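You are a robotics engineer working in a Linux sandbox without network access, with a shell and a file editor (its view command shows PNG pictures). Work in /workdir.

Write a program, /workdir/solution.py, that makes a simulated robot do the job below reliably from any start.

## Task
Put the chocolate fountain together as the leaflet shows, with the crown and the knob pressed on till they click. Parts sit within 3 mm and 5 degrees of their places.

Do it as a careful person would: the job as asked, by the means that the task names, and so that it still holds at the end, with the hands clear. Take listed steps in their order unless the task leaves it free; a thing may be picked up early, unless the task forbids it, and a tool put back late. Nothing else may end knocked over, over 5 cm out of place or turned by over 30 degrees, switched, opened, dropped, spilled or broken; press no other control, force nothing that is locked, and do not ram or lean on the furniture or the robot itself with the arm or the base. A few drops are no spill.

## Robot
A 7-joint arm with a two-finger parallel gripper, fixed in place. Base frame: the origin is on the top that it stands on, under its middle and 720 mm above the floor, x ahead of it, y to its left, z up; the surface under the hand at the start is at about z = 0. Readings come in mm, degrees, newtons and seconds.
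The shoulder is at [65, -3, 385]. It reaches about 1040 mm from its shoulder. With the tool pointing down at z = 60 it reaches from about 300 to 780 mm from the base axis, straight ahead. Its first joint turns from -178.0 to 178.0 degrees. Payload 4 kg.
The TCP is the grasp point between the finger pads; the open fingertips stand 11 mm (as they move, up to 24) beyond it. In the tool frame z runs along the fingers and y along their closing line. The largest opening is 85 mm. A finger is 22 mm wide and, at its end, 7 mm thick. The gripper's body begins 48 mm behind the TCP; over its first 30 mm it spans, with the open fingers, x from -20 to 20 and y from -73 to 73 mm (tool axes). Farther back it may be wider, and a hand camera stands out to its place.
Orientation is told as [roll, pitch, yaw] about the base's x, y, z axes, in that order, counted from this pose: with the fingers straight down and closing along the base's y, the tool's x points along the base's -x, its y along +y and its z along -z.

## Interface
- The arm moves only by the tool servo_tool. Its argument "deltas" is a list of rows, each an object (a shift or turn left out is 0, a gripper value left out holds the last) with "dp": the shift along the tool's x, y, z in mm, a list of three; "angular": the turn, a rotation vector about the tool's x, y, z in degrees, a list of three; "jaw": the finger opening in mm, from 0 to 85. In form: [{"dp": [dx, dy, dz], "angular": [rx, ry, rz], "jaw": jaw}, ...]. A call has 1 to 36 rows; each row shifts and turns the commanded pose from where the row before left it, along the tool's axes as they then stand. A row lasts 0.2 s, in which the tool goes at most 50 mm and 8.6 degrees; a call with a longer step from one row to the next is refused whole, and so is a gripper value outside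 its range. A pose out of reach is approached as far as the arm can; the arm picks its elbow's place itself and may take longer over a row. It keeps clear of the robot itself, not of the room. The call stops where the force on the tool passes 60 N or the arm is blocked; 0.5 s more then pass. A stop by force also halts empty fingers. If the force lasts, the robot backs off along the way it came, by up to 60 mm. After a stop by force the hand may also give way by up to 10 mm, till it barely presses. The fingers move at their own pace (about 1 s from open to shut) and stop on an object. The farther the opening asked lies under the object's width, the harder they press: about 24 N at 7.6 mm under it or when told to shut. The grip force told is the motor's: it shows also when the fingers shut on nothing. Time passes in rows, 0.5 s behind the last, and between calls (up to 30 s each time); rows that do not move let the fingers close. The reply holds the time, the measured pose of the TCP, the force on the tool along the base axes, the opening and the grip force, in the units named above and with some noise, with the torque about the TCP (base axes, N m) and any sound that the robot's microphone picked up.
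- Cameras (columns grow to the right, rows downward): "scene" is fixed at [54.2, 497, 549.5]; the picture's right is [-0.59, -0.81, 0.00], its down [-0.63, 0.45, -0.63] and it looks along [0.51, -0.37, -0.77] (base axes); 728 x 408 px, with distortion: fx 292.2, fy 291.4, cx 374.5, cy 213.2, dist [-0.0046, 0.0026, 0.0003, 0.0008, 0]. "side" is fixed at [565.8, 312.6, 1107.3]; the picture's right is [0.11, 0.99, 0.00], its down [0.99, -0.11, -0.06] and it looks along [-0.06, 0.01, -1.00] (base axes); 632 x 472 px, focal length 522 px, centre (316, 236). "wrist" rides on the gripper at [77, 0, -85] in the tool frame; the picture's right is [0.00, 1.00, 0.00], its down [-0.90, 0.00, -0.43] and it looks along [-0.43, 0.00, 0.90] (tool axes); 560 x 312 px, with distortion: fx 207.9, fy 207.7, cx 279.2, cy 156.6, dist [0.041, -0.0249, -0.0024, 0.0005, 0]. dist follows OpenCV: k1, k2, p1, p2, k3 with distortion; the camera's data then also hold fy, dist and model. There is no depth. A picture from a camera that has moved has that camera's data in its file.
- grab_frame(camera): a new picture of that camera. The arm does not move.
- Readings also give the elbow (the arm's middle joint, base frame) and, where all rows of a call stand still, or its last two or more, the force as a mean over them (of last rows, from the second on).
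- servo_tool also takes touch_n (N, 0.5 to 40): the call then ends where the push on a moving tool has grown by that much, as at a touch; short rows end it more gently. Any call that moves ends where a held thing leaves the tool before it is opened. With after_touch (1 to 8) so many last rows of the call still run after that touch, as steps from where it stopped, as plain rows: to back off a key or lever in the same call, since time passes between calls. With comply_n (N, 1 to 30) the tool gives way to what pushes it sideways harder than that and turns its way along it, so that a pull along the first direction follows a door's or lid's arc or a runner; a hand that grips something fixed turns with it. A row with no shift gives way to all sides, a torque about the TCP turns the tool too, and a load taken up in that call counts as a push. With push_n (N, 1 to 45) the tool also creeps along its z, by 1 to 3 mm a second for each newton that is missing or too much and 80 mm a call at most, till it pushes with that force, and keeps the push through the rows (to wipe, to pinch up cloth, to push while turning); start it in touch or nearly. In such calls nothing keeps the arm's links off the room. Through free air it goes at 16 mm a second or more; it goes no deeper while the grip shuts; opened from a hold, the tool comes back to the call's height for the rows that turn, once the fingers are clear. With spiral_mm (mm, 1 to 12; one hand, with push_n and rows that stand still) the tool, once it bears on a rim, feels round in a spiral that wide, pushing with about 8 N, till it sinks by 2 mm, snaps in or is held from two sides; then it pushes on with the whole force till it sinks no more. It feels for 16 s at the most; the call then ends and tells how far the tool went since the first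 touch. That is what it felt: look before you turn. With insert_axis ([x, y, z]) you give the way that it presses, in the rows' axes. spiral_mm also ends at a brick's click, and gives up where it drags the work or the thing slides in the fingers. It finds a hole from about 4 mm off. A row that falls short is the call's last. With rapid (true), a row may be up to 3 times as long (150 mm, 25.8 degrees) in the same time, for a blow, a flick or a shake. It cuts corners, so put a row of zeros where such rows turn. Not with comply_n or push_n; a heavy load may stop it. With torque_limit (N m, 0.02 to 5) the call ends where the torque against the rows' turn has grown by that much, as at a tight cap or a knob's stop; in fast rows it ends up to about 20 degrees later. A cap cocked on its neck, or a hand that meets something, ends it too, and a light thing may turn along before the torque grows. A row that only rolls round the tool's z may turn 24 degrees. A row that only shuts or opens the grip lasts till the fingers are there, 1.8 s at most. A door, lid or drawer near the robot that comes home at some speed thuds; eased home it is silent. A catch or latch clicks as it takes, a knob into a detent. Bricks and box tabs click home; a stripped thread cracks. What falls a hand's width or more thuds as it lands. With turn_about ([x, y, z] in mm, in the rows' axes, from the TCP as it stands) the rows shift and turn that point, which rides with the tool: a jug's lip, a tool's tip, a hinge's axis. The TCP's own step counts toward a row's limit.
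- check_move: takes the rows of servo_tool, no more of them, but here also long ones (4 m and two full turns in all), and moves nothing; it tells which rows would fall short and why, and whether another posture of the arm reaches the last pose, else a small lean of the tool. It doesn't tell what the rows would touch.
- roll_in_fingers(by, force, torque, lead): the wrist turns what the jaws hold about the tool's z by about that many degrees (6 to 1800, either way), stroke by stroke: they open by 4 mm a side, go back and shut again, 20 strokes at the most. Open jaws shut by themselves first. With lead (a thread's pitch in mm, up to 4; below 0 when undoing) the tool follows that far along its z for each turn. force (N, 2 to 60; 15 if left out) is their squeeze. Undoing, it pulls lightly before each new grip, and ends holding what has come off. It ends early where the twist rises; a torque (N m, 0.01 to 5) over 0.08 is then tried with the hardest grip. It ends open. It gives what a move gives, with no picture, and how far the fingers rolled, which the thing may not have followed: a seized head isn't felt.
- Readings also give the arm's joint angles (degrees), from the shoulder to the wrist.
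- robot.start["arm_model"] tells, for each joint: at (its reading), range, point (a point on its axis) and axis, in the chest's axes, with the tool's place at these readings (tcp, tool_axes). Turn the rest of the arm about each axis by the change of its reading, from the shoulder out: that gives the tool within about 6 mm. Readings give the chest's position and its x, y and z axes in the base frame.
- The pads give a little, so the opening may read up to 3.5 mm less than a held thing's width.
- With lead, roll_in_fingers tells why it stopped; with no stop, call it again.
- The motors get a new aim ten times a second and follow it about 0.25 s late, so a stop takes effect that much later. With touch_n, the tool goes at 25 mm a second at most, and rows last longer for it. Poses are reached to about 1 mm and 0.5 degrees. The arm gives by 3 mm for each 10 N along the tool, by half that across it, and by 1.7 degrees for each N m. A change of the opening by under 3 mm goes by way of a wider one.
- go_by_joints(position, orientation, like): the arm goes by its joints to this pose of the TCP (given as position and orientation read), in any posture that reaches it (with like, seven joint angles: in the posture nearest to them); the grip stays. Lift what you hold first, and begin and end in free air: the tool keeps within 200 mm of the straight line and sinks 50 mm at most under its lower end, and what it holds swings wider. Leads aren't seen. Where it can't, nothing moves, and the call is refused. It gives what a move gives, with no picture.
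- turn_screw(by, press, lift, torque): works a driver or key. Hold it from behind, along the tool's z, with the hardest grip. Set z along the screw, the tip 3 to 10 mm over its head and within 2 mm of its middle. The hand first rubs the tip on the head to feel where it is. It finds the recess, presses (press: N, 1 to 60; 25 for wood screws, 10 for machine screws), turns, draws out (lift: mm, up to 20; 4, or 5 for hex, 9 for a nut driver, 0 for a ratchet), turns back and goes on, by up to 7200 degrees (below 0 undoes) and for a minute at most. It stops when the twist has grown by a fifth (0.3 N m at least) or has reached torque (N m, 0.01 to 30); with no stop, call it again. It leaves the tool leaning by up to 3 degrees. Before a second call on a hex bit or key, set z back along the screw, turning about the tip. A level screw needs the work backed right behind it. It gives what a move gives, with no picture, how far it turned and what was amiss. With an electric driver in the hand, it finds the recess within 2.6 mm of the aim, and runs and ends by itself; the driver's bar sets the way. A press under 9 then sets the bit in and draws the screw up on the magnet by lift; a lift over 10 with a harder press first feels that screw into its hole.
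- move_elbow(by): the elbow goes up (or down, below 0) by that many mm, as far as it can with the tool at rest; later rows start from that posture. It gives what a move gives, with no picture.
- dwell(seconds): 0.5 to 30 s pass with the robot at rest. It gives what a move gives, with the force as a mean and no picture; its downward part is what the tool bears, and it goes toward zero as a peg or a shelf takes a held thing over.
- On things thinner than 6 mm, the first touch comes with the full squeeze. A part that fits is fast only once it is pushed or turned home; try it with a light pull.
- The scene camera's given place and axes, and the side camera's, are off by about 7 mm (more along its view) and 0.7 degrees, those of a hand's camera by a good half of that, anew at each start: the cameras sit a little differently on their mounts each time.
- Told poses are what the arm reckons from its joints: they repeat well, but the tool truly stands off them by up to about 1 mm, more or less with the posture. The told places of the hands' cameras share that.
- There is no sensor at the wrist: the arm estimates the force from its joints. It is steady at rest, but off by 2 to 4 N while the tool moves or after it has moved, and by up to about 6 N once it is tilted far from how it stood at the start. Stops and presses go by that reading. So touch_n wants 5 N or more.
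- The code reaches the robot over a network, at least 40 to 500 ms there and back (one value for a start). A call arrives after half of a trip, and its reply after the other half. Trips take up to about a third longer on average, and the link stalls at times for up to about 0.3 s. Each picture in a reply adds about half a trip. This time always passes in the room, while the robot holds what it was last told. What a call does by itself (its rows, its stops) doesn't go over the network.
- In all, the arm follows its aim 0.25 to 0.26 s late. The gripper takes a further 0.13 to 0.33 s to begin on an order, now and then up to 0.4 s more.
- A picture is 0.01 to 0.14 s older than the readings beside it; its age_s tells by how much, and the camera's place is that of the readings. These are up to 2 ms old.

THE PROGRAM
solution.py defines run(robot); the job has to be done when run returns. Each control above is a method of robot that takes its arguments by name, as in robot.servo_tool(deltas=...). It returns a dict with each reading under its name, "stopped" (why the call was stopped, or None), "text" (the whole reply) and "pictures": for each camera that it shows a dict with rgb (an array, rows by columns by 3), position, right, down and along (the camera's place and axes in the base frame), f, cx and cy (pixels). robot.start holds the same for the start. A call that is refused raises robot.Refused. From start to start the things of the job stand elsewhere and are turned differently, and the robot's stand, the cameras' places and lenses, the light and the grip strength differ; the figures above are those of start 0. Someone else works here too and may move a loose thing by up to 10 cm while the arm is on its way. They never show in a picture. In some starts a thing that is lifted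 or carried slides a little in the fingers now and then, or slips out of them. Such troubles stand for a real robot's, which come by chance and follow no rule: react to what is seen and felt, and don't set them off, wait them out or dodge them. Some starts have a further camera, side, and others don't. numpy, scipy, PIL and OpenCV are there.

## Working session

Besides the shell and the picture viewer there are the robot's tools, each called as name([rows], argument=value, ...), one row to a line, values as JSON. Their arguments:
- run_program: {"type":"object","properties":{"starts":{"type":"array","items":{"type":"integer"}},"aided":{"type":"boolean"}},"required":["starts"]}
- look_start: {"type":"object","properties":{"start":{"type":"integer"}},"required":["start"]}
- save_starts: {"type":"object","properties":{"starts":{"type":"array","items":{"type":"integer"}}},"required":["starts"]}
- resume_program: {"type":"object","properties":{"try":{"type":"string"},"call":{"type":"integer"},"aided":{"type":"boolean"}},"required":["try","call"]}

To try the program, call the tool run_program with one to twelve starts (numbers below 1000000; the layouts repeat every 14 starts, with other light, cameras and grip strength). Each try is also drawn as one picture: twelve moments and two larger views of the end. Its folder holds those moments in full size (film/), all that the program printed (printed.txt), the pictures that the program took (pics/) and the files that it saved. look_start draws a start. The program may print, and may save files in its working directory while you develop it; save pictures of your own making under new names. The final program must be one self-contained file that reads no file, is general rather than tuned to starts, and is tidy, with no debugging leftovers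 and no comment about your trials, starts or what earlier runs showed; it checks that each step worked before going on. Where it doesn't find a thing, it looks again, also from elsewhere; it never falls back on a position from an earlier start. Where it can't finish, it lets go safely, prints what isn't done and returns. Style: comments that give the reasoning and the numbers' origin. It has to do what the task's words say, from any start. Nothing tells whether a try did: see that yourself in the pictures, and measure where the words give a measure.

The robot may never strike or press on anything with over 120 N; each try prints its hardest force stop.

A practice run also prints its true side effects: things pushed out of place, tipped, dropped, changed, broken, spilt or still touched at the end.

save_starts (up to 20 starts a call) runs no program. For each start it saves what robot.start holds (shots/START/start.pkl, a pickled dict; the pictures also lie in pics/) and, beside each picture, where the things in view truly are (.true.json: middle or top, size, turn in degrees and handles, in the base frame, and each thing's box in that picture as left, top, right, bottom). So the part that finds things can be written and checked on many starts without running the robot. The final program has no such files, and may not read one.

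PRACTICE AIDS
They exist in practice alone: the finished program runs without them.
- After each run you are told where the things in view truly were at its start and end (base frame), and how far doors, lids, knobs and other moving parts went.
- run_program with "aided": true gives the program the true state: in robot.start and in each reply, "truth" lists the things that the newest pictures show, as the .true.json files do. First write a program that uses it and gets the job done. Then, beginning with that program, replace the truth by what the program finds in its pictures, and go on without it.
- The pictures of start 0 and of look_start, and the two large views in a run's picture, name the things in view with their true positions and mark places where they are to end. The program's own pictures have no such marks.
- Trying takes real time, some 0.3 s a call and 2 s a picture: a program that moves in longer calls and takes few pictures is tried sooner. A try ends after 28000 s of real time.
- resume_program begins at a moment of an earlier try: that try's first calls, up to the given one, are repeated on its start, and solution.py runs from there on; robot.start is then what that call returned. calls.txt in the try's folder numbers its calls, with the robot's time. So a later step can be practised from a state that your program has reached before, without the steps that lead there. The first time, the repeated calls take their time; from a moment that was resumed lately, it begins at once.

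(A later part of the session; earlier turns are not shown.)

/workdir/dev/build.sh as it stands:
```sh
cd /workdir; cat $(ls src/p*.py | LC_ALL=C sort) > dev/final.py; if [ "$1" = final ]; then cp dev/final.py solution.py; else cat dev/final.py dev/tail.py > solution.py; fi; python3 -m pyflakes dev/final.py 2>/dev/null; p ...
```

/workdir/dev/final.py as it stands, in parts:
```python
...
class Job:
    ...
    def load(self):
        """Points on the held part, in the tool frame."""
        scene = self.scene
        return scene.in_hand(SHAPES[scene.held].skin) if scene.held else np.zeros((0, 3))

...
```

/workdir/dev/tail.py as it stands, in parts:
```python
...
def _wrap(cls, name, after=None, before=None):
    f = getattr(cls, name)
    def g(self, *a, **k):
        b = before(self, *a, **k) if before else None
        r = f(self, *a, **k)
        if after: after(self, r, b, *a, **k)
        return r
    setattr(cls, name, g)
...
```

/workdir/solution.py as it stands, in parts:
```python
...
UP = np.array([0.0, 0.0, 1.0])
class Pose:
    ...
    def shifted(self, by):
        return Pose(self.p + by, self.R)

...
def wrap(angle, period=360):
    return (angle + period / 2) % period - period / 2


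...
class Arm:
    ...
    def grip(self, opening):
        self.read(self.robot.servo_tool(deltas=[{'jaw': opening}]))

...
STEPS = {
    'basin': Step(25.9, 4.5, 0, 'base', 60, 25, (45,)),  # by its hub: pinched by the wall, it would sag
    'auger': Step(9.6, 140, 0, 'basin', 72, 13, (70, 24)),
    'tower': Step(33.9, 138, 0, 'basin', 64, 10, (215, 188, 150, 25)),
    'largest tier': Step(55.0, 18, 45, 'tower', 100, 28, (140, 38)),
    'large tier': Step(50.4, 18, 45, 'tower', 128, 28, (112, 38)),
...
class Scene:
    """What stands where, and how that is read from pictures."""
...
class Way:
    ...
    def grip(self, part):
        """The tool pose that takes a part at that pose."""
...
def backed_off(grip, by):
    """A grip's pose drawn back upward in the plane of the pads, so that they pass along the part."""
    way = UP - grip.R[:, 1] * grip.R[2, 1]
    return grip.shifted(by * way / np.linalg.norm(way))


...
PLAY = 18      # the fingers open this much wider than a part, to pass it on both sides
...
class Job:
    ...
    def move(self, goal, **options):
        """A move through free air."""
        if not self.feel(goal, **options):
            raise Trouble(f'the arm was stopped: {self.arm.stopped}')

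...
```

```bash
cd /workdir && cat src/p6_scene.py
```

```text
# ---------------------------------------------------------------------- what stands where

@dataclass
class Step:
    """How one part is taken and put in its place. The lengths are measured on the parts."""
    width: float      # the opening that is read with the part in the fingers
    hold: float       # height of the fingertips above its underside: deep, so that a slide doesn't lose it
    lean: float       # of the hand; 45 keeps the palm off the tower that a ring passes down
    guide: str        # the part that shows where this one goes
    seat: float       # height of its underside above the table when it is home
    enters: float     # how far above that it first meets a tight place
    stations: tuple   # heights above the seat to look and correct at; the first is clear even after a long slide
    clicks: bool = False

    @property
    def within(self):
        """How far above its seat a part that is on may seem to be: well under the 9 mm or more of a miss."""
        return 4.5 if self.clicks else 6


# In the leaflet's order.
STEPS = {
    'basin': Step(25.9, 4.5, 0, 'base', 60, 25, (45,)),  # by its hub: pinched by the wall, it would sag
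    'auger': Step(9.6, 140, 0, 'basin', 72, 13, (70, 24)),
    'tower': Step(33.9, 138, 0, 'basin', 64, 10, (215, 188, 150, 25)),
    'largest tier': Step(55.0, 18, 45, 'tower', 100, 28, (140, 38)),
    'large tier': Step(50.4, 18, 45, 'tower', 128, 28, (112, 38)),
    'small tier': Step(45.2, 18, 45, 'tower', 156, 28, (84, 38)),
    'smallest tier': Step(40.3, 18, 45, 'tower', 184, 30, (70, 40)),
    'crown': Step(53.2, 5, 0, 'tower', 221, 9, (70, 24), clicks=True),
    'knob': Step(25.9, 4, -12, 'base', 30, 10, (90, 22), clicks=True),  # the hand leans away from the basin
}
SPINDLE = 112.0  # from the fountain's axis to the knob's
CLEAR = 265.0    # nothing on the table is higher than the leaflet
AREA = np.array([200.0, -240.0]), np.array([600.0, 860.0])  # the table between the leaflet and its far edge
WHITE = ('auger', 'knob')
TALL = ('tower', 'auger')
TIERS = [name for name in STEPS if 'tier' in name]
# The parts that can lie on their side: their tilt then, and the places (height, width) to take them by.
ON_ITS_SIDE = {'auger': (90, [(148, 10), (7, 21)]), 'tower': (94, [(92, 44), (120, 39), (25, 54)]),
               'crown': (74, [(12, 53)]), 'knob': (90, [(10, 26)])}
SEEN = 0.33      # the quality from which a fit counts: chance edges give up to 0.3, a part 0.45 and more
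SURE = 0.38      # the same for the best of many places, since chance has more to choose from there
CERTAIN = 0.55   # so far beyond chance that a search can end


def has_fallen_over(pose):
    return tilt_of(pose) > 50


def has_its_colour(name, pose, picture):
    """White and dark brown parts stand out from the table and the boards; steel mirrors any colour."""
    shape = SHAPES[name]
    if name == 'auger' and has_fallen_over(pose):  # the flights shade its core, which leaves socket and rod
        return brightness(shape, pose, picture, np.r_[3:14:3, 138:163:4]) > 1.3
    if name in WHITE:
        return brightness(shape, pose, picture, np.linspace(0.3, 1, 12) * shape.height) > 1.3
    # The crown has up to 0.75 of the usual level, the table and the boards 0.9 and more.
    return name != 'crown' or darkness(shape, pose, picture) < 0.85


def resting(name, ways):
    """For each way of lying (tilt, its direction, height of the lowest point) the pose over the origin."""
    shape = SHAPES[name]
    poses = [(Pose(np.zeros(3), turn(tilt * heading(a))), z) for tilt, a, z in ways]
    return [pose.shifted([*-pose(shape.middle)[:2], z - pose(shape.skin)[:, 2].min()]) for pose, z in poses]


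def rests(name):
    """The ways in which a part may lie after a fall, in groups whose outlines are about equally easy to match."""
    on_end = [(0, 0, z) for z in (3, 30, 65)]  # on the table or a board, on another part, in the basin
    on_end += [(tilt, a, 10) for tilt in (17, 34) for a in range(0, 360, 45)]  # leaning on something
    on_end += [(180, 0, 3)] * (name not in ('basin', 'auger'))
    if name not in ON_ITS_SIDE:
        return [on_end]
    return [on_end, [(ON_ITS_SIDE[name][0], a, 3) for a in range(0, 360, 4 if name in TALL else 20)]]


class Scene:
    """What stands where, and how that is read from pictures."""

    def __init__(self):
        self.base = None     # the fountain's axis on the table; its x points to the console
        self.built = []
        self.loose = {}      # where the parts that are still to be fitted were last seen
        self.held = None     # the name of the part in the fingers,
        self.in_hand = None  # and its pose in the tool frame

    @property
    def console(self):
        """The azimuth in which the console points."""
        return azimuth_of(self.base.R[:, 0])

    @property
    def missing(self):
        return [name for name in STEPS if name not in self.built]

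    def home(self, name):
        """The pose that a part has in the finished fountain."""
        if name == 'base':
            return self.base
        return self.base * Pose([SPINDLE if name == 'knob' else 0, 0, STEPS[name].seat])

    def is_home(self, name, pose):
        """Within the task's 3 mm and 5 degrees; from above, heights are seen only to about 3 mm more."""
        off = pose.p - self.home(name).p
        return np.hypot(*off[:2]) < 3 and abs(off[2]) < 6 and tilt_of(pose) < 5

    def is_in_basin(self, name):
        """Whether a loose part reaches in over the basin's floor, which is 60 mm in radius."""
        return flat_distance(self.loose[name](SHAPES[name].skin), self.base.p).min() < 60

    def things(self):
        fountain = ['base', *self.built] if self.base else []
        return {**{name: self.home(name) for name in fountain}, **self.loose}

    def neighbours(self, name, near, picture):
        """The shapes and poses of what may hide a part near that place."""
        things = {n: pose for n, pose in self.things().items() if flat_distance(pose.p, near) < 220}
        if self.held:
            things[self.held] = picture.tool * self.in_hand
        return [(SHAPES[n], pose) for n, pose in things.items() if n != name]

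    def in_plain_view(self, name, picture):
        pose = self.loose.get(name)
        return pose and Trace(SHAPES[name], pose, picture, 0, self.neighbours(name, pose.p, picture)).share > 0.8

    def fit(self, name, guess, pictures, ways, pivot=None):
        return Fit(SHAPES[name], guess, pictures, ways, self.neighbours(name, guess.p, pictures[-1]), pivot)

    def sight(self, name, guess, pictures, spread=3):
        """The best fit of a loose part near the guess. Flat on a board or the table is likelier than askew."""
        shape = SHAPES[name]
        ways = freedom((spread, spread, 4), shape.tilts(spread), guess.R)
        fits = [(self.fit(name, guess, pictures, ways, guess(shape.middle)), 0)]
        if tilt_of(guess) < 15:
            fits += [(self.fit(name, Pose([*guess.p[:2], z]), pictures, freedom((spread, spread, 0.5))), bonus)
                     for z, bonus in ((BOARD, 0.1), (TABLE, 0.07))]
        return max(fits, key=lambda pair: pair[0].quality + pair[1])[0]

    def is_in_base(self, name, pose):
        """Whether a part's middle would be within the base, whose dark console may pass for one."""
        middle = pose([SHAPES[name].middle])
        return self.base and middle[0, 2] < 55 and SHAPES['base'].distance(self.base.inverse()(middle)) < 4

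    def merit(self, name, fit):
        """A fit's quality, less what speaks against it being that part."""
        shape = SHAPES[name]
        if fit.share < 0.3 or fit.pose(shape.skin)[:, 2].min() < TABLE - 5 or self.is_in_base(name, fit.pose):
            return 0.0
        # On the shaft the auger is seen against the basin, which may shine as bright as it is.
        on_shaft = name == 'auger' and self.built and np.linalg.norm(fit.pose.p - self.home(name).p) < 15
        if not (on_shaft or any(has_its_colour(name, fit.pose, trace.picture) for trace in fit.traces)):
            return 0.0
        quality = min(fit.quality, 2 * fit.weakest()) if has_fallen_over(fit.pose) else fit.quality
        # Another part's rings may pass for this one's, so a pose within that part needs a better fit.
        middle = [fit.pose(shape.middle)]
        within = any(SHAPES[n].distance(other.inverse()(middle)) < 0 for n, other in self.loose.items() if n != name)
        return quality - 0.15 * within - 0.1 * (tilt_of(fit.pose) > 150)  # few falls end upside down

    def vacant(self, name, pose):
        """Whether the part has room there. What is fitted already doesn't count against the base."""
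        return all(flat_distance(pose.p, other.p) > SHAPES[name].radius + SHAPES[n].radius - 10
                   for n, other in self.things().items() if n != name and (name != 'base' or n in self.loose))

    def search(self, name, pictures):
        """Seek a part that stands upright, where no other part is known to stand. A doubtful find doesn't count."""
        if name == 'base':
            return self.search_base(pictures, AREA)
        shape = SHAPES[name]
        found = scan(shape, Pose(UP * BOARD), pictures, *AREA, slack=1)
        for pose in [pose for _, pose in found if self.vacant(name, pose)][:5]:
            views = best_views(shape, pose, pictures)
            fit = views and self.sight(name, pose, views)
            if fit and self.merit(name, fit) > SURE:
                self.loose[name] = fit.pose
                return True
        return False

    def is_worth_a_fit(self, name, pose, picture):
        # A lying tower's rings match any bundle of long edges. But it is evenly grey: its hue spreads by up to 0.2.
        if name == 'tower' and has_fallen_over(pose) and hue_spread(SHAPES[name], pose, picture) > 0.3:
            return False
        return has_its_colour(name, pose, picture) and not self.is_in_base(name, pose)

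    def leads(self, name, ways, pictures, area):
        """The likeliest poses at which single pictures show the part lying in one of these ways."""
        shape = SHAPES[name]
        most = 30 if len(ways) > 50 else 14  # the more ways there are, the more chance matches come first
        keep = 8 if name in (*WHITE, 'crown') else 3  # small outlines match much else, but their colour sorts that out
        found = [(score, pose, picture) for picture in pictures for rest in resting(name, ways)
                 for score, pose in scan(shape, rest, [picture], *area, slack=1)[:keep]]
        poses, tried = [], []
        for _, pose, picture in sorted(found, key=lambda lead: -lead[0]):
            middle = pose(shape.middle)
            rivals = sum(flat_distance(middle, other) < 20 for other in tried)
            if len(tried) < most and rivals < 5 and self.is_worth_a_fit(name, pose, picture):
                tried.append(middle)
                # One picture leaves the distance open: the part may be farther along the line of sight.
                ray = (middle - picture.camera.p) / np.linalg.norm(middle - picture.camera.p)
                doubt = np.r_[freedom((1.5, 1.5, 12), axes=turn(turn_between(UP, ray))),
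                              freedom((0, 0, 0), shape.tilts(7), pose.R)]
                poses.append(self.fit(name, pose, [picture], doubt, middle).pose)
        return poses

    def guesses(self, name, pictures, area):
        """Groups of poses that are worth a fit, the quickly found ones first."""
        if self.built:  # it may have fallen into its place, or part of the way
            yield [self.home(name).shifted(UP * z) for z in range(0, STEPS[name].stations[0], 10)]
        if self.built and name == 'auger':  # its socket may also catch on the shaft and hold it aslant
            slants = range(-18, 19, 6)
            yield [self.home(name).shifted(UP * 3).turned([x, y, 0]) for x in slants for y in slants]
        for ways in rests(name):
            yield self.leads(name, ways, pictures, area)
        if self.built and name in TALL:  # with one end on the basin's floor and the other over its rim
            ways = [(tilt, a, 66) for tilt in (72, 108) for a in range(0, 360, 4)]
            basin = np.clip([self.base.p[:2] - 80, self.base.p[:2] + 80], *area)
            if np.all(basin[0] < basin[1]):
                yield self.leads(name, ways, pictures, basin)

    def candidates(self, name, pictures, area, guess=None):
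        """Where a part may lie, also askew, on other parts or on the fountain: up to three merits and poses."""
        fits = [self.sight(name, guess, pictures)] if guess else []
        for count, group in enumerate(self.guesses(name, pictures, area)):
            fits += [self.sight(name, pose, pictures) for pose in group]
            if name in TALL and count and max((self.merit(name, fit) for fit in fits), default=0) > CERTAIN:
                break  # seeking them in all 90 directions takes long
        found = []
        for merit, fit in sorted(((self.merit(name, fit), fit) for fit in fits), key=lambda pair: -pair[0]):
            # Even a weak fit is worth a closer look, but each place only once.
            if merit > 0.22 and all(np.linalg.norm(fit.pose.p - pose.p) > 12 for _, pose in found):
                found.append((merit, fit.pose))
        return found[:3]

    def search_base(self, pictures, area):
        """Seek the fountain by its widest part that shows from above, then its console all round."""
        name = 'basin' if self.built else 'base'
        shape, before = SHAPES[name], self.base
        rest = Pose(UP * (STEPS[name].seat + TABLE if self.built else TABLE))
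        found = [pose for _, pose in scan(shape, rest, pictures, *area, slack=1) if self.vacant('base', pose)]
        for pose in found[:3]:
            views = best_views(shape, pose, pictures)
            self.base = Pose([*pose.p[:2], TABLE])
            if self.sight_fountain(name, views):
                tries = [self.base.turned(UP * a) for a in range(0, 360, 4)]
                self.base = max(tries, key=lambda base: console_edges(base, views))
                self.sight_fountain('base', views)
                return True
        self.base = before
        return False

    def sight_fountain(self, guide, pictures, spread=3):
        """Measure where the fountain stands by one of its parts; False if that isn't seen near its place."""
        guess = self.home(guide)
        fit = self.fit(guide, guess, pictures, freedom((spread, spread, 0.4), (0, 0, 2.5 * (guide == 'base'))))
        if fit.quality < SEEN or fit.count < 5:
            return False
        self.base = Pose([*fit.pose.p[:2], TABLE], fit.pose.R)
        return True

    def sight_at_home(self, name, picture):
        return self.fit(name, self.home(name), [picture], freedom((1.2, 1.2, 1), (1, 1, 0)))

    def console_is_gone(self, pictures):
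        """Whether enough of the console's place is in view to tell that it isn't there."""
        fit = self.fit('base', self.base, pictures, freedom((3, 3, 0.4), (0, 0, 2.5)))
        return fit.count >= 10 and (fit.quality < SEEN or flat_distance(fit.pose.p, self.base.p) > 5)

    def sight_held(self, picture, bumped=False):
        """Measure where the part sits in the fingers now: as it did, or slid down, or else turned in them too."""
        tool, name = picture.tool, self.held
        guess = tool * self.in_hand
        pivot = guess(UP * (STEPS[name].hold + 4))
        steady = freedom((1, 0.3, 1), (0.25, 1, 0), tool.R)  # the pads fix it along their closing line only
        # What more freedom gains by chance counts against it: much for white parts, which have few edges, and
        # little after a bump, which makes a turn likely.
        doubt = 0.15 if name in WHITE else 0.02 if bumped else 0.08
        slides = (7, 14, 21) if name in (*TALL, 'crown') else (7,)  # as far as there is something left to hold
        options = [(0, steady, doubt), (0, 4 * steady, 0)]
        options += [(slide, np.r_[steady, freedom((0, 0, 4))], doubt - 0.05) for slide in slides]
        fits = [(self.fit(name, guess.shifted(-UP * slide), [picture], ways, pivot), bonus)
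                for slide, ways, bonus in options]
        fit = max(fits, key=lambda pair: pair[0].quality + pair[1])[0]
        if fit.quality > SEEN:
            self.in_hand = tool.inverse() * fit.pose

    def crowding(self, tool, opening, but=None, load=np.zeros((0, 3))):
        """How far the hand and its load come within 15 mm of parts, leaflet and table, as a cost."""
        half = opening / 2
        sides = (half, half + 14), (-half - 14, -half)
        fingers = [box_points((-13, 13), side, (-40, fingertip(opening))) for side in sides]
        points = tool(np.concatenate([HAND_BODY, *fingers, load]))
        # The leaflet stands on the robot's left and leans back by 1 in 2. Its foot is at most 255 mm ahead, and
        # less if the part to be taken lies there. It is a wide card that tips easily, so it gets threefold room.
        lean = np.array([1, 0, 0.5])
        foot = min(255, (self.loose[but](SHAPES[but].skin) @ lean).min()) if but in self.loose else 255
        gap = np.max([0.9 * (points @ lean - foot), 150 - points[:, 1], points[:, 2] - CLEAR], 0).min()
        gaps = [min(gap, gap / 3)]
        gaps += [tool(np.r_[HAND_BODY, load])[:, 2].min() - BOARD]
        gaps += [SHAPES[n].distance(pose.inverse()(points)) for n, pose in self.things().items() if n != but]
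        return sum(max(15 - gap, 0) ** 2 + 20 * max(3 - gap, 0) for gap in gaps)
```

```bash
cd /workdir && python3 - <<'E'
import pickle,glob
w=lambda a:(a+45)%90-45
for d in sorted(glob.glob('runs/02[01]_start*')):
    try: m=pickle.load(open(d+'/meta.pkl','rb'))
    except Exception as e: continue
    base=[t['yaw'] for x in m for t in x.get('truth',[]) if 'base' in t['name']]
    if not base: continue
    b=base[-1]
    seq=[]
    for x in m:
        for t in x['truth']:
            if 'auger' in t['name']:
                z=t.get('middle',[0,0,0])[2]
                v=(round(z),round(w(t['yaw']-b)))
                if not seq or seq[-1][1:]!=v: seq.append((x['n'],*v))
    print(d[5:],round(b),seq[:12])
E
head -60 runs/021_start100/log.txt | cut -c1-160
```

```text
020_start82 59 [(4, 0, 33), (72, 0, 0), (81, 0, -4)]
020_start83 87 [(4, 0, 10), (74, 0, 1), (85, 0, 0)]
020_start84 82 [(4, 0, 8), (72, 0, 0)]
020_start85 60 [(4, 0, 33), (72, 0, -1)]
020_start86 71 [(4, 0, 22), (72, 0, 0), (80, 0, -4), (114, 0, 0)]
020_start87 86 [(4, 0, 13), (70, 0, -6), (80, 0, -5), (114, 0, -2), (137, 0, -1)]
020_start88 61 [(4, 0, 35), (77, 0, -4), (120, 0, 39), (163, 0, 44), (196, 0, 9), (205, 0, 18), (212, 0, 0), (218, 0, 2)]
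020_start89 70 [(4, 0, 20), (79, 0, 0), (87, 0, -3)]
020_start90 76 [(4, 0, 16), (184, 0, -12), (226, 0, 24), (269, 0, -31), (302, 0, 44), (309, 0, -36), (315, 0, 37), (322, 0, -27), (327, 0, 28), (334, 0, -17), (340, 0, 23), (347, 0, -4)]
020_start91 120 [(4, 0, -27), (105, 0, 1), (115, 0, 2)]
020_start92 94 [(4, 0, -4), (99, 0, 25), (159, 0, 6), (202, 0, -19), (235, 0, -16), (244, 0, -7), (251, 0, -5), (285, 0, -4)]
020_start93 107 [(4, 0, -14), (131, 0, -2), (191, 0, -37), (235, 0, 8), (268, 0, 22), (270, 0, 23), (277, 0, 32), (284, 0, 14), (291, 0, 40), (298, 0, 4)]
021_start100 71 [(4, 0, 22), (100, 0, 0), (109, 0, -2), (143, 0, -1)]
021_start101 85 [(4, 0, 14), (72, 0, 0), (108, 0, 1)]
021_start102 61 [(4, 0, 35), (74, 0, -1), (84, 0, -2)]
021_start103 70 [(4, 0, 20), (100, 0, 0), (109, 0, -3)]
021_start104 75 [(4, 0, 17), (70, 0, 0), (80, 0, -3)]
021_start105 120 [(4, 0, -27), (81, 0, 0), (83, 0, 1), (89, 0, 0)]
021_start94 104 [(4, 0, -13), (99, 0, 0), (101, 0, 6), (168, 0, 5)]
021_start95 90 [(4, 0, 0), (92, 0, -1), (94, 0, 0), (132, 0, -1)]
021_start96 57 [(4, 0, 35), (183, 0, -1), (189, 0, 0), (230, 0, 2)]
021_start97 87 [(4, 0, 10), (72, 0, -1), (82, 0, -2)]
021_start98 82 [(4, 0, 8), (81, 0, -1), (87, 0, 0)]
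021_start99 60 [(4, 0, 33), (73, 0, -1), (79, 0, 1), (107, 0, 0), (111, 0, 1)]
  #1 t1 step[0.0 0.0 70.8] {} p[538.5 71.6 400.4] err[-0.3 -0.5 0.4] [0.1 0.0 0.0] F[-0 -0 -1] w85.0  
  #3 t12 step[-16.9 304.5 -142.2] {'pace': 48, 'jaw': 85} p[382.8 604.8 277.1] err[-0.9 0.4 -0.9] [-0.1 -0.0 0.1] F[0 -1 -1] w85.0  [60 39 -4 83 7 28 -8]
  #4 LOOK
  #5 t15 step[47.1 21.5 0.9] {'pace': 48, 'jaw': 85} p[430.3 625.8 278.6] err[0.4 -0.5 0.6] [0.2 0.1 0.1] F[0 -0 -0] w85.0  
  #6 LOOK
  #7 t18 step[-9.4 -244.9 -0.6] {'pace': 48, 'jaw': 85} p[421.2 381.5 278.9] err[0.3 0.6 0.9] [-0.1 0.0 -0.4] F[-1 1 -2] w85.0  [40 30 -10 93 7 48 -8]
  #8 LOOK
  #9 t21 step[18.8 -243.7 -0.9] {'pace': 48, 'jaw': 85} p[440.4 137.4 276.8] err[0.4 -0.4 -1.2] [0.1 0.1 0.4] F[-1 2 -0] w85.0  [4 23 -22 105 10 54 60]
  #10 LOOK
  #11 t24 step[45.2 -77.4 31.7] {'pace': 48, 'jaw': 85} p[484.8 60.2 308.6] err[-0.8 0.2 0.1] [0.1 0.1 -0.2] F[-1 1 -1] w85.0  
  #12 LOOK
MOUNT [-5.03 2.92 7.36 0.39 0.26 0.15]
      fit basin [10, 12] q0.66 n385 sh1.00 [368.4 53.3 8.9] tilt[-0.1 0.4] d[-0.6 -1.7 0.9] TRUE[369.0 53.0] z[9.0, 45.0] yaw3.0 tilt0
      fit basin [10, 12] q0.65 n386 sh1.00 [368.2 53.4 8.3] tilt[0.0 0.0] d[-0.8 -1.6 0.3] TRUE[369.0 53.0] z[9.0, 45.0] yaw3.0 tilt0
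      fit basin [10, 12] q0.42 n385 sh1.00 [366.9 52.0 -0.1] tilt[0.0 0.0] d[-2.1 -3.0 0.6] TRUE[369.0 53.0] z[9.0, 45.0] yaw3.0 tilt0
      fit largest tier [4, 6] q0.78 n411 sh1.00 [325.5 602.0 7.5] tilt[0.8 0.4] d[-1.5 -1.0 -0.5] TRUE[327.0 602.0] z[9.0, 34.0] yaw-6.0 tilt0
      fit largest tier [4, 6] q0.77 n406 sh1.00 [325.5 602.1 8.1] tilt[0.0 0.0] d[-1.5 -0.9 0.1] TRUE[327.0 602.0] z[9.0, 34.0] yaw-6.0 tilt0
      fit largest tier [4, 6] q0.53 n397 sh1.00 [324.1 601.6 0.1] tilt[0.0 0.0] d[-2.9 -1.4 0.8] TRUE[327.0 602.0] z[9.0, 34.0] yaw-6.0 tilt0
      fit large tier [6, 4] q0.75 n329 sh1.00 [483.9 715.6 7.0] tilt[-0.7 -0.3] d[-1.1 0.6 -1.0] TRUE[484.0 714.0] z[9.0, 34.0] yaw-6.0 tilt0
      fit large tier [6, 4] q0.73 n326 sh1.00 [483.6 715.4 7.9] tilt[0.0 0.0] d[-1.4 0.4 -0.1] TRUE[484.0 714.0] z[9.0, 34.0] yaw-6.0 tilt0
      fit large tier [6, 4] q0.60 n318 sh1.00 [485.4 717.4 -0.1] tilt[0.0 0.0] d[0.4 2.4 0.6] TRUE[484.0 714.0] z[9.0, 34.0] yaw-6.0 tilt0
      fit small tier [6, 4] q0.55 n297 sh1.00 [468.4 578.4 10.5] tilt[1.2 -1.3] d[-2.6 -0.6 2.5] TRUE[470.0 577.0] z[9.0, 34.0] yaw-6.0 tilt0
      fit small tier [6, 4] q0.52 n304 sh1.00 [469.0 577.7 8.0] tilt[0.0 0.0] d[-2.0 -1.3 0.0] TRUE[470.0 577.0] z[9.0, 34.0] yaw-6.0 tilt0
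      fit small tier [6, 4] q0.49 n294 sh1.00 [470.2 576.1 -0.6] tilt[0.0 0.0] d[-0.8 -2.9 0.1] TRUE[470.0 577.0] z[9.0, 34.0] yaw-6.0 tilt0
      fit base [8, 12] q0.49 n338 sh1.00 [389.1 356.4 -0.6] tilt[0.0 0.0] d[-1.9 -0.6 0.1] yaw-1.4 TRUE[389.7 356.4] z[0.0, 85.0] yaw-19.0 tilt0
      fit base [8, 12] q0.68 n338 sh1.00 [389.4 356.4 -0.3] tilt[0.0 0.0] d[0.3 -0.0 0.4] yaw-18.4 TRUE[389.7 356.4] z[0.0, 85.0] yaw-19.0 tilt0
      fit tower [12, 10] q0.54 n262 sh1.00 [517.5 -32.1 9.5] tilt[-0.0 0.1] d[-1.5 -1.1 1.5] TRUE[518.0 -32.0] z[9.0, 174.0] yaw3.0 tilt0
      fit tower [12, 10] q0.53 n262 sh1.00 [517.4 -32.4 8.4] tilt[0.0 0.0] d[-1.6 -1.4 0.4] TRUE[518.0 -32.0] z[9.0, 174.0] yaw3.0 tilt0
      fit tower [12, 10] q0.30 n256 sh1.00 [517.7 -34.7 -0.7] tilt[0.0 0.0] d[-1.3 -3.7 0.0] TRUE[518.0 -32.0] z[9.0, 174.0] yaw3.0 tilt0
      fit smallest tier [6, 4] q0.51 n230 sh1.00 [334.6 742.7 6.2] tilt[0.1 0.1] d[-2.4 -0.3 -1.8] TRUE[336.0 741.0] z[9.0, 34.0] yaw-6.0 tilt0
      fit smallest tier [6, 4] q0.51 n230 sh1.00 [334.9 742.1 7.9] tilt[0.0 0.0] d[-2.1 -0.9 -0.1] TRUE[336.0 741.0] z[9.0, 34.0] yaw-6.0 tilt0
      fit smallest tier [6, 4] q0.52 n226 sh1.00 [333.2 745.2 -0.6] tilt[0.0 0.0] d[-3.8 2.2 0.1] TRUE[336.0 741.0] z[9.0, 34.0] yaw-6.0 tilt0
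      fit crown [10, 12] q0.63 n191 sh1.00 [511.2 103.7 8.9] tilt[-1.4 0.2] d[0.2 -1.3 0.9] TRUE[511.0 103.0] z[9.0, 33.0] yaw3.0 tilt0
      fit crown [10, 12] q0.62 n191 sh1.00 [510.8 103.6 8.1] tilt[0.0 0.0] d[-0.2 -1.4 0.1] TRUE[511.0 103.0] z[9.0, 33.0] yaw3.0 tilt0
      fit crown [10, 12] q0.47 n188 sh1.00 [512.2 101.8 -0.5] tilt[0.0 0.0] d[1.2 -3.2 0.2] TRUE[511.0 103.0] z[9.0, 33.0] yaw3.0 tilt0
      fit knob [10, 12] q0.70 n48 sh1.00 [507.6 170.6 8.9] tilt[-0.5 -0.4] d[-1.4 -0.4 0.9] TRUE[508.0 170.0] z[9.0, 28.0] yaw3.0 tilt0
      fit knob [10, 12] q0.69 n48 sh1.00 [507.6 170.6 8.0] tilt[0.0 0.0] d[-1.4 -0.4 0.0] TRUE[508.0 170.0] z[9.0, 28.0] yaw3.0 tilt0
      fit knob [10, 12] q0.43 n48 sh1.00 [509.3 170.4 -0.7] tilt[0.0 0.0] d[0.3 -0.6 0.0] TRUE[508.0 170.0] z[9.0, 28.0] yaw3.0 tilt0
      fit auger [12, 10] q0.56 n85 sh1.00 [514.0 38.9 9.0] tilt[-0.1 0.2] d[-1.0 -0.1 1.0] TRUE[514.0 38.0] z[9.0, 175.0] yaw3.0 tilt0
      fit auger [12, 10] q0.56 n85 sh1.00 [514.0 38.9 8.2] tilt[0.0 0.0] d[-1.0 -0.1 0.2] TRUE[514.0 38.0] z[9.0, 175.0] yaw3.0 tilt0
      fit auger [12, 10] q0.39 n81 sh1.00 [514.0 38.9 -0.6] tilt[0.0 0.0] d[-1.0 -0.1 0.1] TRUE[514.0 38.0] z[9.0, 175.0] yaw3.0 tilt0
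  #13 t42 step[-116.6 -6.8 -30.6] {'pace': 48, 'jaw': 85} p[368.6 53.3 278.3] err[0.4 -0.1 0.3] [-0.3 0.0 -0.1] F[0 1 -0] w85.0  [21 11 13 121 -3 48 -81]
  #14 t50 step[-0.4 0.1 -175.0] {'touch': 10} p[368.3 53.2 103.4] err[0.1 -0.2 0.1] [0.3 0.2 0.1] F[0 1 1] w85.0  [12 37 4 132 -13 12 -71]
  #15 LOOK
  #16 t52 step[0.0 0.0 174.6] {'pace': 48} p[367.9 53.6 278.0] err[-0.4 0.4 0.0] [-0.0 -0.3 -0.0] F[-0 -1 -1] w85.0  [22 11 14 122 -4 48 -80]
  #17 t55 step[0.3 -0.2 0.0] {'pace': 48, 'jaw': 85} p[368.3 54.1 277.8] err[0.1 0.7 -0.2] [-0.3 0.0 0.2] F[-1 -0 -1] w85.0  
  #18 t62 step[-0.1 -0.7 -174.5] {'touch': 10} p[367.8 52.6 103.2] err[-0.4 -0.8 -0.1] [0.4 0.1 0.1] F[0 0 -0] w85.0  [8 37 -1 132 0 11 6]
  #19 LOOK
  #20 t64 step[0.0 0.0 174.8] {'pace': 48} p[368.0 52.8 278.1] err[0.2 0.2 0.1] [0.1 -0.2 -0.0] F[-0 -0 -1] w85.0  [8 11 -2 121 -0 48 6]
  #21 t68 step[0.2 0.6 -0.1] {'pace': 48, 'jaw': 85} p[367.5 53.8 278.0] err[-0.7 0.4 0.0] [0.1 -0.2 -0.2] F[-1 1 -1] w85.0  
  #22 t75 step[0.7 -0.4 -174.7] {'touch': 10} p[368.3 53.5 103.2] err[0.1 0.1 -0.1] [0.1 -0.1 0.2] F[-0 -1 1] w85.0  [6 37 -5 132 15 11 81]
  #23 LOOK
MOUNT [-5.29 1.51 7.29 0.23 0.27 0.09]
INSPECT
  #24 t78 step[0.0 0.0 174.8] {'pace': 48} p[368.7 52.9 279.0] err[0.4 -0.6 1.0] [-0.3 -0.1 -0.1] F[-2 -1 0] w85.0  [-3 12 -15 121 4 48 91]
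  #25 t82 step[44.4 295.6 -1.0] {'pace': 48, 'jaw': 85} p[412.6 349.1 276.9] err[-0.5 0.6 -1.1] [-0.0 -0.4 -0.1] F[-2 -1 -1] w85.0  [49 32 7 88 -4 60 -60]
  #26 t88 step[0.5 -0.6 -117.6] {'touch': 10} p[413.5 348.0 159.5] err[0.4 -0.5 0.2] [0.1 0.3 0.1] F[-0 -0 -0] w85.0  [48 42 5 95 -6 44 -58]
  #27 LOOK
      fit base [27] q0.70 n167 sh0.89 [389.2 356.8 -0.1] tilt[0.0 0.0] d[-0.2 0.5 0.6] yaw-18.5 TRUE[389.7 356.4] z[0.0, 85.0] yaw-19.0 tilt0
      fit base [27] q0.69 n167 sh0.89 [389.2 356.9 -0.1] tilt[0.0 0.0] d[0.0 0.0 0.6] yaw-18.5 TRUE[389.7 356.4] z[0.0, 85.0] yaw-19.0 tilt0
```

```bash
cd /workdir && cp solution.py dev/solution_035.py && cp -r src dev/src_035 && cat dev/tail.py && cat src/p5_arm.py && grep -n -A22 "#7[0-9] LOOK" runs/020_start82/log.txt | cut -c1-190 | head -60
```

```text
# ---- development logging
import pickle as _pk, time as _tm, traceback as _tb
_LOG = open('log.txt', 'w'); _S = {'truth': {}, 'n': 0, 'pics': 0, 't': 0, 'meta': [], 'last': {}}
_TN = {'base':'chocolate fountain base','basin':'fountain basin','auger':'fountain auger','tower':'fountain tower','largest tier':'largest fountain tier','large tier':'large fountain tier','small tier':'small fountain tier','smallest tier':'smallest fountain tier','crown':'fountain crown','knob':'control knob'}
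def _log(*a): print(*a, file=_LOG, flush=True)
def _v(x, k=1): return '[' + ' '.join(f'{a:.{k}f}' for a in np.ravel(x)) + ']'
def _ps(p): return 'None' if not p else _v(p.p) + ' tilt' + _v(np.degrees(p.axis[:2]))
def _tr(n):
    t = _S['truth'].get(_TN[n])
    if not t: return ''
    c = np.array(t['centre'], float)
    if n == 'base': c -= 32 * heading(t['yaw'] - 90)
    return f" TRUE{_v(c[:2])} z{t['foot_top_z']} yaw{t['yaw'] - 90} tilt{t['tilt']}"
class _Rob:
    def __init__(s, r): s._r = r; s.start = r.start; s.Refused = r.Refused
    def __getattr__(s, k):
        f = getattr(s._r, k)
        def g(**kw):
            _S['n'] += 1; r = f(**kw)
            if 'time_s' in r: _S['t'] = r['time_s']
            if 'position' in r: _S['last'] = r
            if k == 'grab_frame': _S['truth'] = {t['name']: t for t in r.get('truth') or []}
            if r.get('heard'): _log('      HEARD', r['heard'])
            if r.get('stopped') and 'changed by as much' not in r['stopped']: _log('      STOPPED', r['stopped'])
            return r
        return g
def _wrap(cls, name, after=None, before=None):
    f = getattr(cls, name)
    def g(self, *a, **k):
        b = before(self, *a, **k) if before else None
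        r = f(self, *a, **k)
        if after: after(self, r, b, *a, **k)
        return r
    setattr(cls, name, g)
def _step(s, r, b, shift, spin=np.zeros(3), **k):
    l = _S['last']
    _log(f"  #{_S['n']} t{_S['t']:.0f} step{_v(shift)} {k} p{_v(s.tool.p)} err{_v(s.tool.p - b.p - shift)} {_v(turn_from(turn(spin) @ b.R, s.tool.R))} F{_v(l['contact_force'], 0)} w{s.width}", (s.stopped or '')[:60], _v(l['joint angles'], 0) if np.linalg.norm(shift) > 100 else '')
_wrap(Arm, 'step', _step, lambda s, *a, **k: s.tool)
_wrap(Arm, 'grip', lambda s, r, b, o: _log(f"  #{_S['n']} grip {o} w{s.width} g{_S['last']['gripper_force']} moved{_v(s.tool.p - b.p)} F{_v(_S['last']['contact_force'], 0)}"), lambda s, o: s.tool)
def _look(s, r, b):
    r.n = _S['n']; _log(f"  #{_S['n']} LOOK")
    j = _S['job'].scene
    _S['meta'].append(dict(n=_S['n'], tool=(s.tool.p, s.tool.R), w=s.width, mount=s.mount, truth=list(_S['truth'].values()), held=j.held, in_hand=j.in_hand and (j.in_hand.p, j.in_hand.R), built=list(j.built), base=j.base and (j.base.p, j.base.R), loose={n: (p.p, p.R) for n, p in j.loose.items()}))
    _pk.dump(_S['meta'], open('meta.pkl', 'wb'))
_wrap(Arm, 'look', _look)
_wrap(Arm, 'reaches', lambda s, r, b, p: r or _log('  NOT IN REACH'))
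def _fit(s, r, b, shape, guess, pictures, ways, *a, **k):
    if _S.get('quiet'): return
    n = [n for n, x in SHAPES.items() if x is shape][0]
    _log(f"      fit {n} {[getattr(p, 'n', 0) for p in pictures]} q{s.quality:.2f} n{s.count} sh{max([t.share for t in s.traces] + [0]):.2f} {_ps(s.pose)} d{_v(s.pose.p - guess.p)}" + (f" yaw{azimuth_of(s.pose.R[:, 0]):.1f}" if n == 'base' else '') + _tr(n))
_wrap(Fit, '__init__', _fit)
def _q(v):
    _S['quiet'] = v
_wrap(Job, 'learn_mount', lambda s, r, b, *a: (_q(False), _log('MOUNT', _v(s.arm.mount, 2))), lambda *a: _q(True))
_wrap(Scene, 'candidates', lambda s, r, b, n, *a: (_q(False), _log('CANDIDATES', n, [f'{m:.2f} ' + _ps(p) for m, p in r], _tr(n))), lambda *a: _q(True))
_wrap(Job, 'pick_out', lambda s, r, b, n, *a: _log('PICKED', n, r, _ps(s.scene.loose.get(n)), _tr(n)))
_wrap(Job, 'press', lambda s, r, b, n, f: (_log('PRESSED', n, round(r, 1)), _S.setdefault('gaps', []).append(f'<{r:.1f}>')))
_wrap(Job, 'fetch', lambda s, r, b, n: _log('TAKEN', n, s.way, _ps(s.scene.in_hand)), lambda s, n: _log('FETCH', n))
_wrap(Job, 'look_for', None, lambda s, n, *a: (_log('LOOK_FOR', n), print('look_for', n, _S['n'])))
_wrap(Job, 'inspect_fountain', None, lambda s, *a: _log('INSPECT'))
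_wrap(Job, 'put_back', None, lambda s: _log('PUT_BACK'))
_wrap(Trouble, '__init__', lambda s, r, b, m: _log('TROUBLE', m))
def _held(s, r, b, *a):
    _log('   HELD', _v(s.in_hand.p), 'change', _v(s.in_hand.p - b.p), _v(turn_between(b.axis, s.in_hand.axis)))
    if np.linalg.norm(s.in_hand.p - b.p) > 2.5: _S.setdefault('gaps', []).append(f'(slid {np.linalg.norm(s.in_hand.p - b.p):.0f})')
_wrap(Scene, 'sight_held', _held, lambda s, *a: s.in_hand)
def _lower(s, r, b, *a):
    c = s.scene
    _log('   GAP', round(r, 1), 'az', a[0], 'off', _v(a[1]), 'lateral', _v((s.arm.tool * c.in_hand).p[:2] - c.home(c.held).p[:2])); _S.setdefault('gaps', []).append(f'{c.held[0]}{r:.0f}')
_wrap(Job, 'lower', _lower)
_wrap(Job, '__init__', lambda s, r, b, *a: _S.update(job=s))
_run = run
def run(robot):
    t = _tm.time()
    try: _run(_Rob(robot))
    except Exception: _log(_tb.format_exc()); print(_tb.format_exc()[-600:])
    print(' '.join(_S.get('gaps', [])), f"| calls {_S['n']} sim {_S['t']:.0f}")


# ---------------------------------------------------------------------- the arm

class Trouble(Exception):
    """A step did not work out; the message says how."""


class Impasse(Trouble):
    """A trouble that a further try is unlikely to mend."""


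class Arm:
    """Moves, grip and pictures. Each move is reckoned from the measured pose, so errors don't add up."""

    def __init__(self, robot):
        self.robot = robot
        self.mount = np.zeros(6)  # the camera's error on the hand: 3 shifts, 3 turns
        self.heard = ''           # the sounds since this was last cleared
        self.read(robot.start)
        self.axes = self.tool.R  # the commanded axes, in which the rows are given

    def read(self, reply):
        turned = Rotation.from_euler('xyz', reply['orientation'], degrees=True).as_matrix()
        self.tool = Pose(reply['position'], turned @ hand(180))
        self.width, self.stopped = reply['width'], reply.get('stopped')
        self.heard += str(reply.get('heard') or '')

    def rows(self, shift, spin, pace):
        """Rows for a straight move, eased in and out, and the commanded axes after them."""
        full = max(np.linalg.norm(shift) / pace, np.linalg.norm(spin) / 8.0, 0.01)  # a row turns 8.6 degrees at most
        shares = np.r_[0.4, np.ones(int(np.ceil(full - 0.8))), 0.4] if full > 1 else np.ones(1)
        rows, axes = [], self.axes
        for share in shares / shares.sum():
            rows.append({'dp': (share * shift @ axes).tolist(), 'angular': (share * spin @ axes).tolist()})
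            axes = turn(share * spin) @ axes
        return rows, axes

    def step(self, shift, spin=np.zeros(3), pace=40, jaw=None, touch=None):
        """Move by a shift and a turn (base axes), at `pace` mm a row. Tells whether it got to the end."""
        rows, axes = self.rows(np.array(shift, float), spin, pace)
        if jaw is not None:
            rows[0]['jaw'] = jaw
        for first in range(0, len(rows), 36):  # the most that a call takes
            self.read(self.robot.servo_tool(deltas=rows[first:first + 36], **({'touch_n': touch} if touch else {})))
            if self.stopped:
                break
        self.axes = axes
        if np.linalg.norm(turn_from(axes, self.tool.R)) > 2.5:  # more than the arm gives: the turn was cut short
            self.axes = self.tool.R
        return not self.stopped

    def go(self, goal, **options):
        return self.step(goal.p - self.tool.p, turn_from(self.tool.R, goal.R), **options)

    def reaches(self, poses):
        """Whether the arm can go through these poses in straight lines."""
        rows, last = [], self.tool
        for pose in poses:
            spin = turn_from(last.R, pose.R) @ last.R
            rows.append({'dp': last.inverse()(pose.p).tolist(), 'angular': spin.tolist()})
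            last = pose
        return 'would fall short' not in self.robot.check_move(deltas=rows)

    def swing_to(self, goal):
        """Go there by the joints, into the posture with the elbow up and the wrist untwisted."""
        angles = Rotation.from_matrix(goal.R @ hand(180).T).as_euler('xyz', degrees=True)
        like = [azimuth_of(goal.p - SHOULDER), 25, 0, 100, 0, 45, 0]
        self.read(self.robot.go_by_joints(position=goal.p.tolist(), orientation=angles.tolist(), like=like))
        self.axes = self.tool.R if self.stopped else goal.R

    def grip(self, opening):
        self.read(self.robot.servo_tool(deltas=[{'jaw': opening}]))

    def look(self):
        return Picture(self.robot.grab_frame(camera='wrist')['pictures']['wrist'], self.tool, self.width, self.mount)
134:  #72 LOOK
135-      fit auger [72] q0.56 n46 sh0.69 [410.9 396.0 140.9] tilt[-0.2 0.0] d[0.2 -0.2 -0.0] TRUE[412.0 397.0] z[142.0, 309.0] yaw-31.0 tilt0
136-      fit auger [72] q0.48 n41 sh0.68 [409.3 396.6 133.0] tilt[0.4 -0.2] d[-1.4 0.3 -1.0] TRUE[412.0 397.0] z[142.0, 309.0] yaw-31.0 tilt0
137-      fit auger [72] q0.56 n45 sh0.68 [411.0 395.9 141.4] tilt[-0.0 0.1] d[0.3 -0.3 0.5] TRUE[412.0 397.0] z[142.0, 309.0] yaw-31.0 tilt0
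138-   HELD [-0.7 0.1 164.5] change [0.3 0.1 0.0] [-0.1 0.0 -0.0]
139-      fit basin [72] q0.65 n180 sh0.92 [409.0 395.5 59.6] tilt[0.0 0.0] d[-0.9 -0.5 0.3] TRUE[410.0 396.0] z[60.0, 96.0] yaw12.0 tilt0
140-      fit base [72] q0.82 n57 sh0.31 [409.1 395.5 -0.5] tilt[0.0 0.0] d[0.1 -0.1 0.2] yaw-30.3 TRUE[410.6 396.5] z[0.0, 85.0] yaw-31.0 tilt0
141-  #73 t148 step[-1.1 -0.7 -45.6] {'pace': 25, 'touch': 8} p[409.7 395.4 259.3] err[0.5 -0.3 -0.5] [-0.3 0.2 0.3] F[-0 0 -0] w10.1  
142:  #74 LOOK
143-      fit auger [74] q0.64 n46 sh0.69 [409.1 394.5 94.9] tilt[0.2 0.2] d[0.0 0.2 0.1] TRUE[410.0 395.0] z[96.0, 262.0] yaw-31.0 tilt0
144-      fit auger [74] q0.52 n43 sh0.69 [408.0 394.9 87.1] tilt[0.7 0.1] d[-1.1 0.6 -0.7] TRUE[410.0 395.0] z[96.0, 262.0] yaw-31.0 tilt0
145-      fit auger [74] q0.65 n45 sh0.68 [409.2 394.5 95.3] tilt[0.4 0.2] d[0.1 0.2 0.5] TRUE[410.0 395.0] z[96.0, 262.0] yaw-31.0 tilt0
146-   HELD [-0.8 -0.1 164.4] change [-0.0 -0.2 -0.1] [0.0 -0.0 0.0]
147-      fit basin [74] q0.66 n165 sh0.84 [409.3 396.1 59.7] tilt[0.0 0.0] d[0.2 0.6 0.4] TRUE[410.0 396.0] z[60.0, 96.0] yaw12.0 tilt0
148-      fit base [74] q0.80 n39 sh0.20 [409.3 396.1 -0.6] tilt[0.0 0.0] d[0.0 0.0 0.1] yaw-30.3 TRUE[410.6 396.5] z[0.0, 85.0] yaw-31.0 tilt0
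149-  #75 t150 step[-0.4 0.9 -5.6] {'pace': 4, 'touch': 7} p[409.0 397.1 255.2] err[-0.3 0.8 1.5] [0.5 0.0 -0.3] F[-0 -0 -0] w10.1  
150-  #76 t151 step[0.3 -0.8 -3.0] {'touch': 7} p[409.4 396.4 251.8] err[0.1 0.1 -0.4] [-0.2 0.1 0.3] F[-1 0 0] w10.1  
151-  #77 t153 step[-0.1 -0.1 -24.1] {'pace': 3, 'touch': 7} p[410.1 396.3 235.3] err[0.8 0.0 7.6] [-0.1 0.1 0.3] F[-1 -0 1] w10.1 stopped in row 10: the force on the tool changed by as much
152-   GAP -0.4 az -22.368991577328558 off [0.0 0.0 0.0] lateral [0.7 -0.2]
153-  #78 t154 step[0.0 0.0 2.5] {} p[409.4 396.2 237.8] err[-0.7 -0.1 0.0] [0.1 -0.0 0.0] F[0 -0 -1] w10.1  
154-  #79 grip 28.1 w28.3 g0.1 moved[0.1 -0.1 -0.1] F[0 -1 0]
155-  #80 t157 step[0.0 0.1 60.0] {'pace': 15} p[409.6 396.5 298.4] err[0.1 0.3 0.7] [0.0 0.0 0.0] F[-1 -1 -0] w28.3  
156-  #81 LOOK
157-      fit auger [81] q0.61 n46 sh1.00 [409.0 395.6 71.3] tilt[0.3 -0.0] d[-0.3 -0.4 -0.0] TRUE[411.0 396.0] z[72.0, 238.0] yaw-35.0 tilt0
158-  #82 t160 step[-0.3 -0.4 -17.9] {'pace': 48, 'jaw': 0} p[409.3 395.4 279.7] err[-0.0 -0.7 -0.8] [0.0 -0.1 0.1] F[-1 -1 -0] w0.0  
159-  #83 t161 step[0.0 0.7 0.8] {'pace': 25} p[408.8 396.7 281.1] err[-0.5 0.6 0.6] [0.0 -0.1 -0.0] F[-1 -0 -0] w0.0  
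160-  #84 t164 step[0.5 -0.6 -23.4] {'pace': 3, 'touch': 7} p[410.5 397.0 261.7] err[1.2 0.9 4.0] [0.2 -0.1 -0.0] F[1 0 1] w0.0 stopped in row 10: the force on the tool changed by as much  
161-  #85 t165 step[-1.2 -0.9 38.8] {'pace': 15} p[408.7 394.8 300.7] err[-0.6 -1.3 0.2] [-0.2 0.3 -0.0] F[0 -0 -2] w0.0  
162-PRESSED auger 1.2
163-FETCH tower
164-  #86 t167 step[0.0 0.0 99.3] {} p[408.7 394.6 400.3] err[0.0 -0.2 0.3] [0.1 -0.1 0.1] F[-0 0 0] w0.0  
```

```bash
cd /workdir && cat > dev/yawtail.py <<'E'

# ---- experiment: where does the auger turn?
def _peek(job, tag):
    job.arm.robot.grab_frame(camera='wrist')
    t = _S['truth'].get('fountain auger'); b = _S['truth'].get('chocolate fountain base')
    if b: _S['by'] = b['yaw']
    _S.setdefault('yaws', []).append(f"{tag}:{wrap(t['yaw'] - _S['by'], 90):.0f}" + (f"/{t['foot_top_z'][0]:.0f}/{t['tilt']:.0f}") if t else f'{tag}:?')
def _let_go(self):
    arm, scene, name = self.arm, self.scene, self.scene.held
    a = name == 'auger'
    scene.loose[name], scene.held = arm.tool * scene.in_hand, None
    if a: _peek(self, 'down')
    self.move(arm.tool.shifted(UP * 2.5))
    if a: _peek(self, 'up')
    arm.grip(self.gripped + PLAY)
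    if a: _peek(self, 'open')
    self.move(backed_off(arm.tool, 60), pace=15)
    if name != 'basin': _peek(self, 'back-' + name)
Job.let_go = _let_go
_wrap(Job, 'line_up', lambda s, r, b, *a, **k: s.scene.held == 'auger' and _peek(s, 'held'))
_wrap(Job, 'press', lambda s, r, b, *a, **k: _peek(s, 'pressed'))
for _n in list(STEPS)[3:]: pass
Scene.missing = property(lambda s: [n for n in ('basin', 'auger', 'tower') if n not in s.built])
_run2 = run
def run(robot):
    _run2(robot)
    print(' '.join(_S.get('yaws', [])))
E
bash dev/build.sh && cat dev/yawtail.py >> solution.py
```

```text
1621 dev/final.py
```

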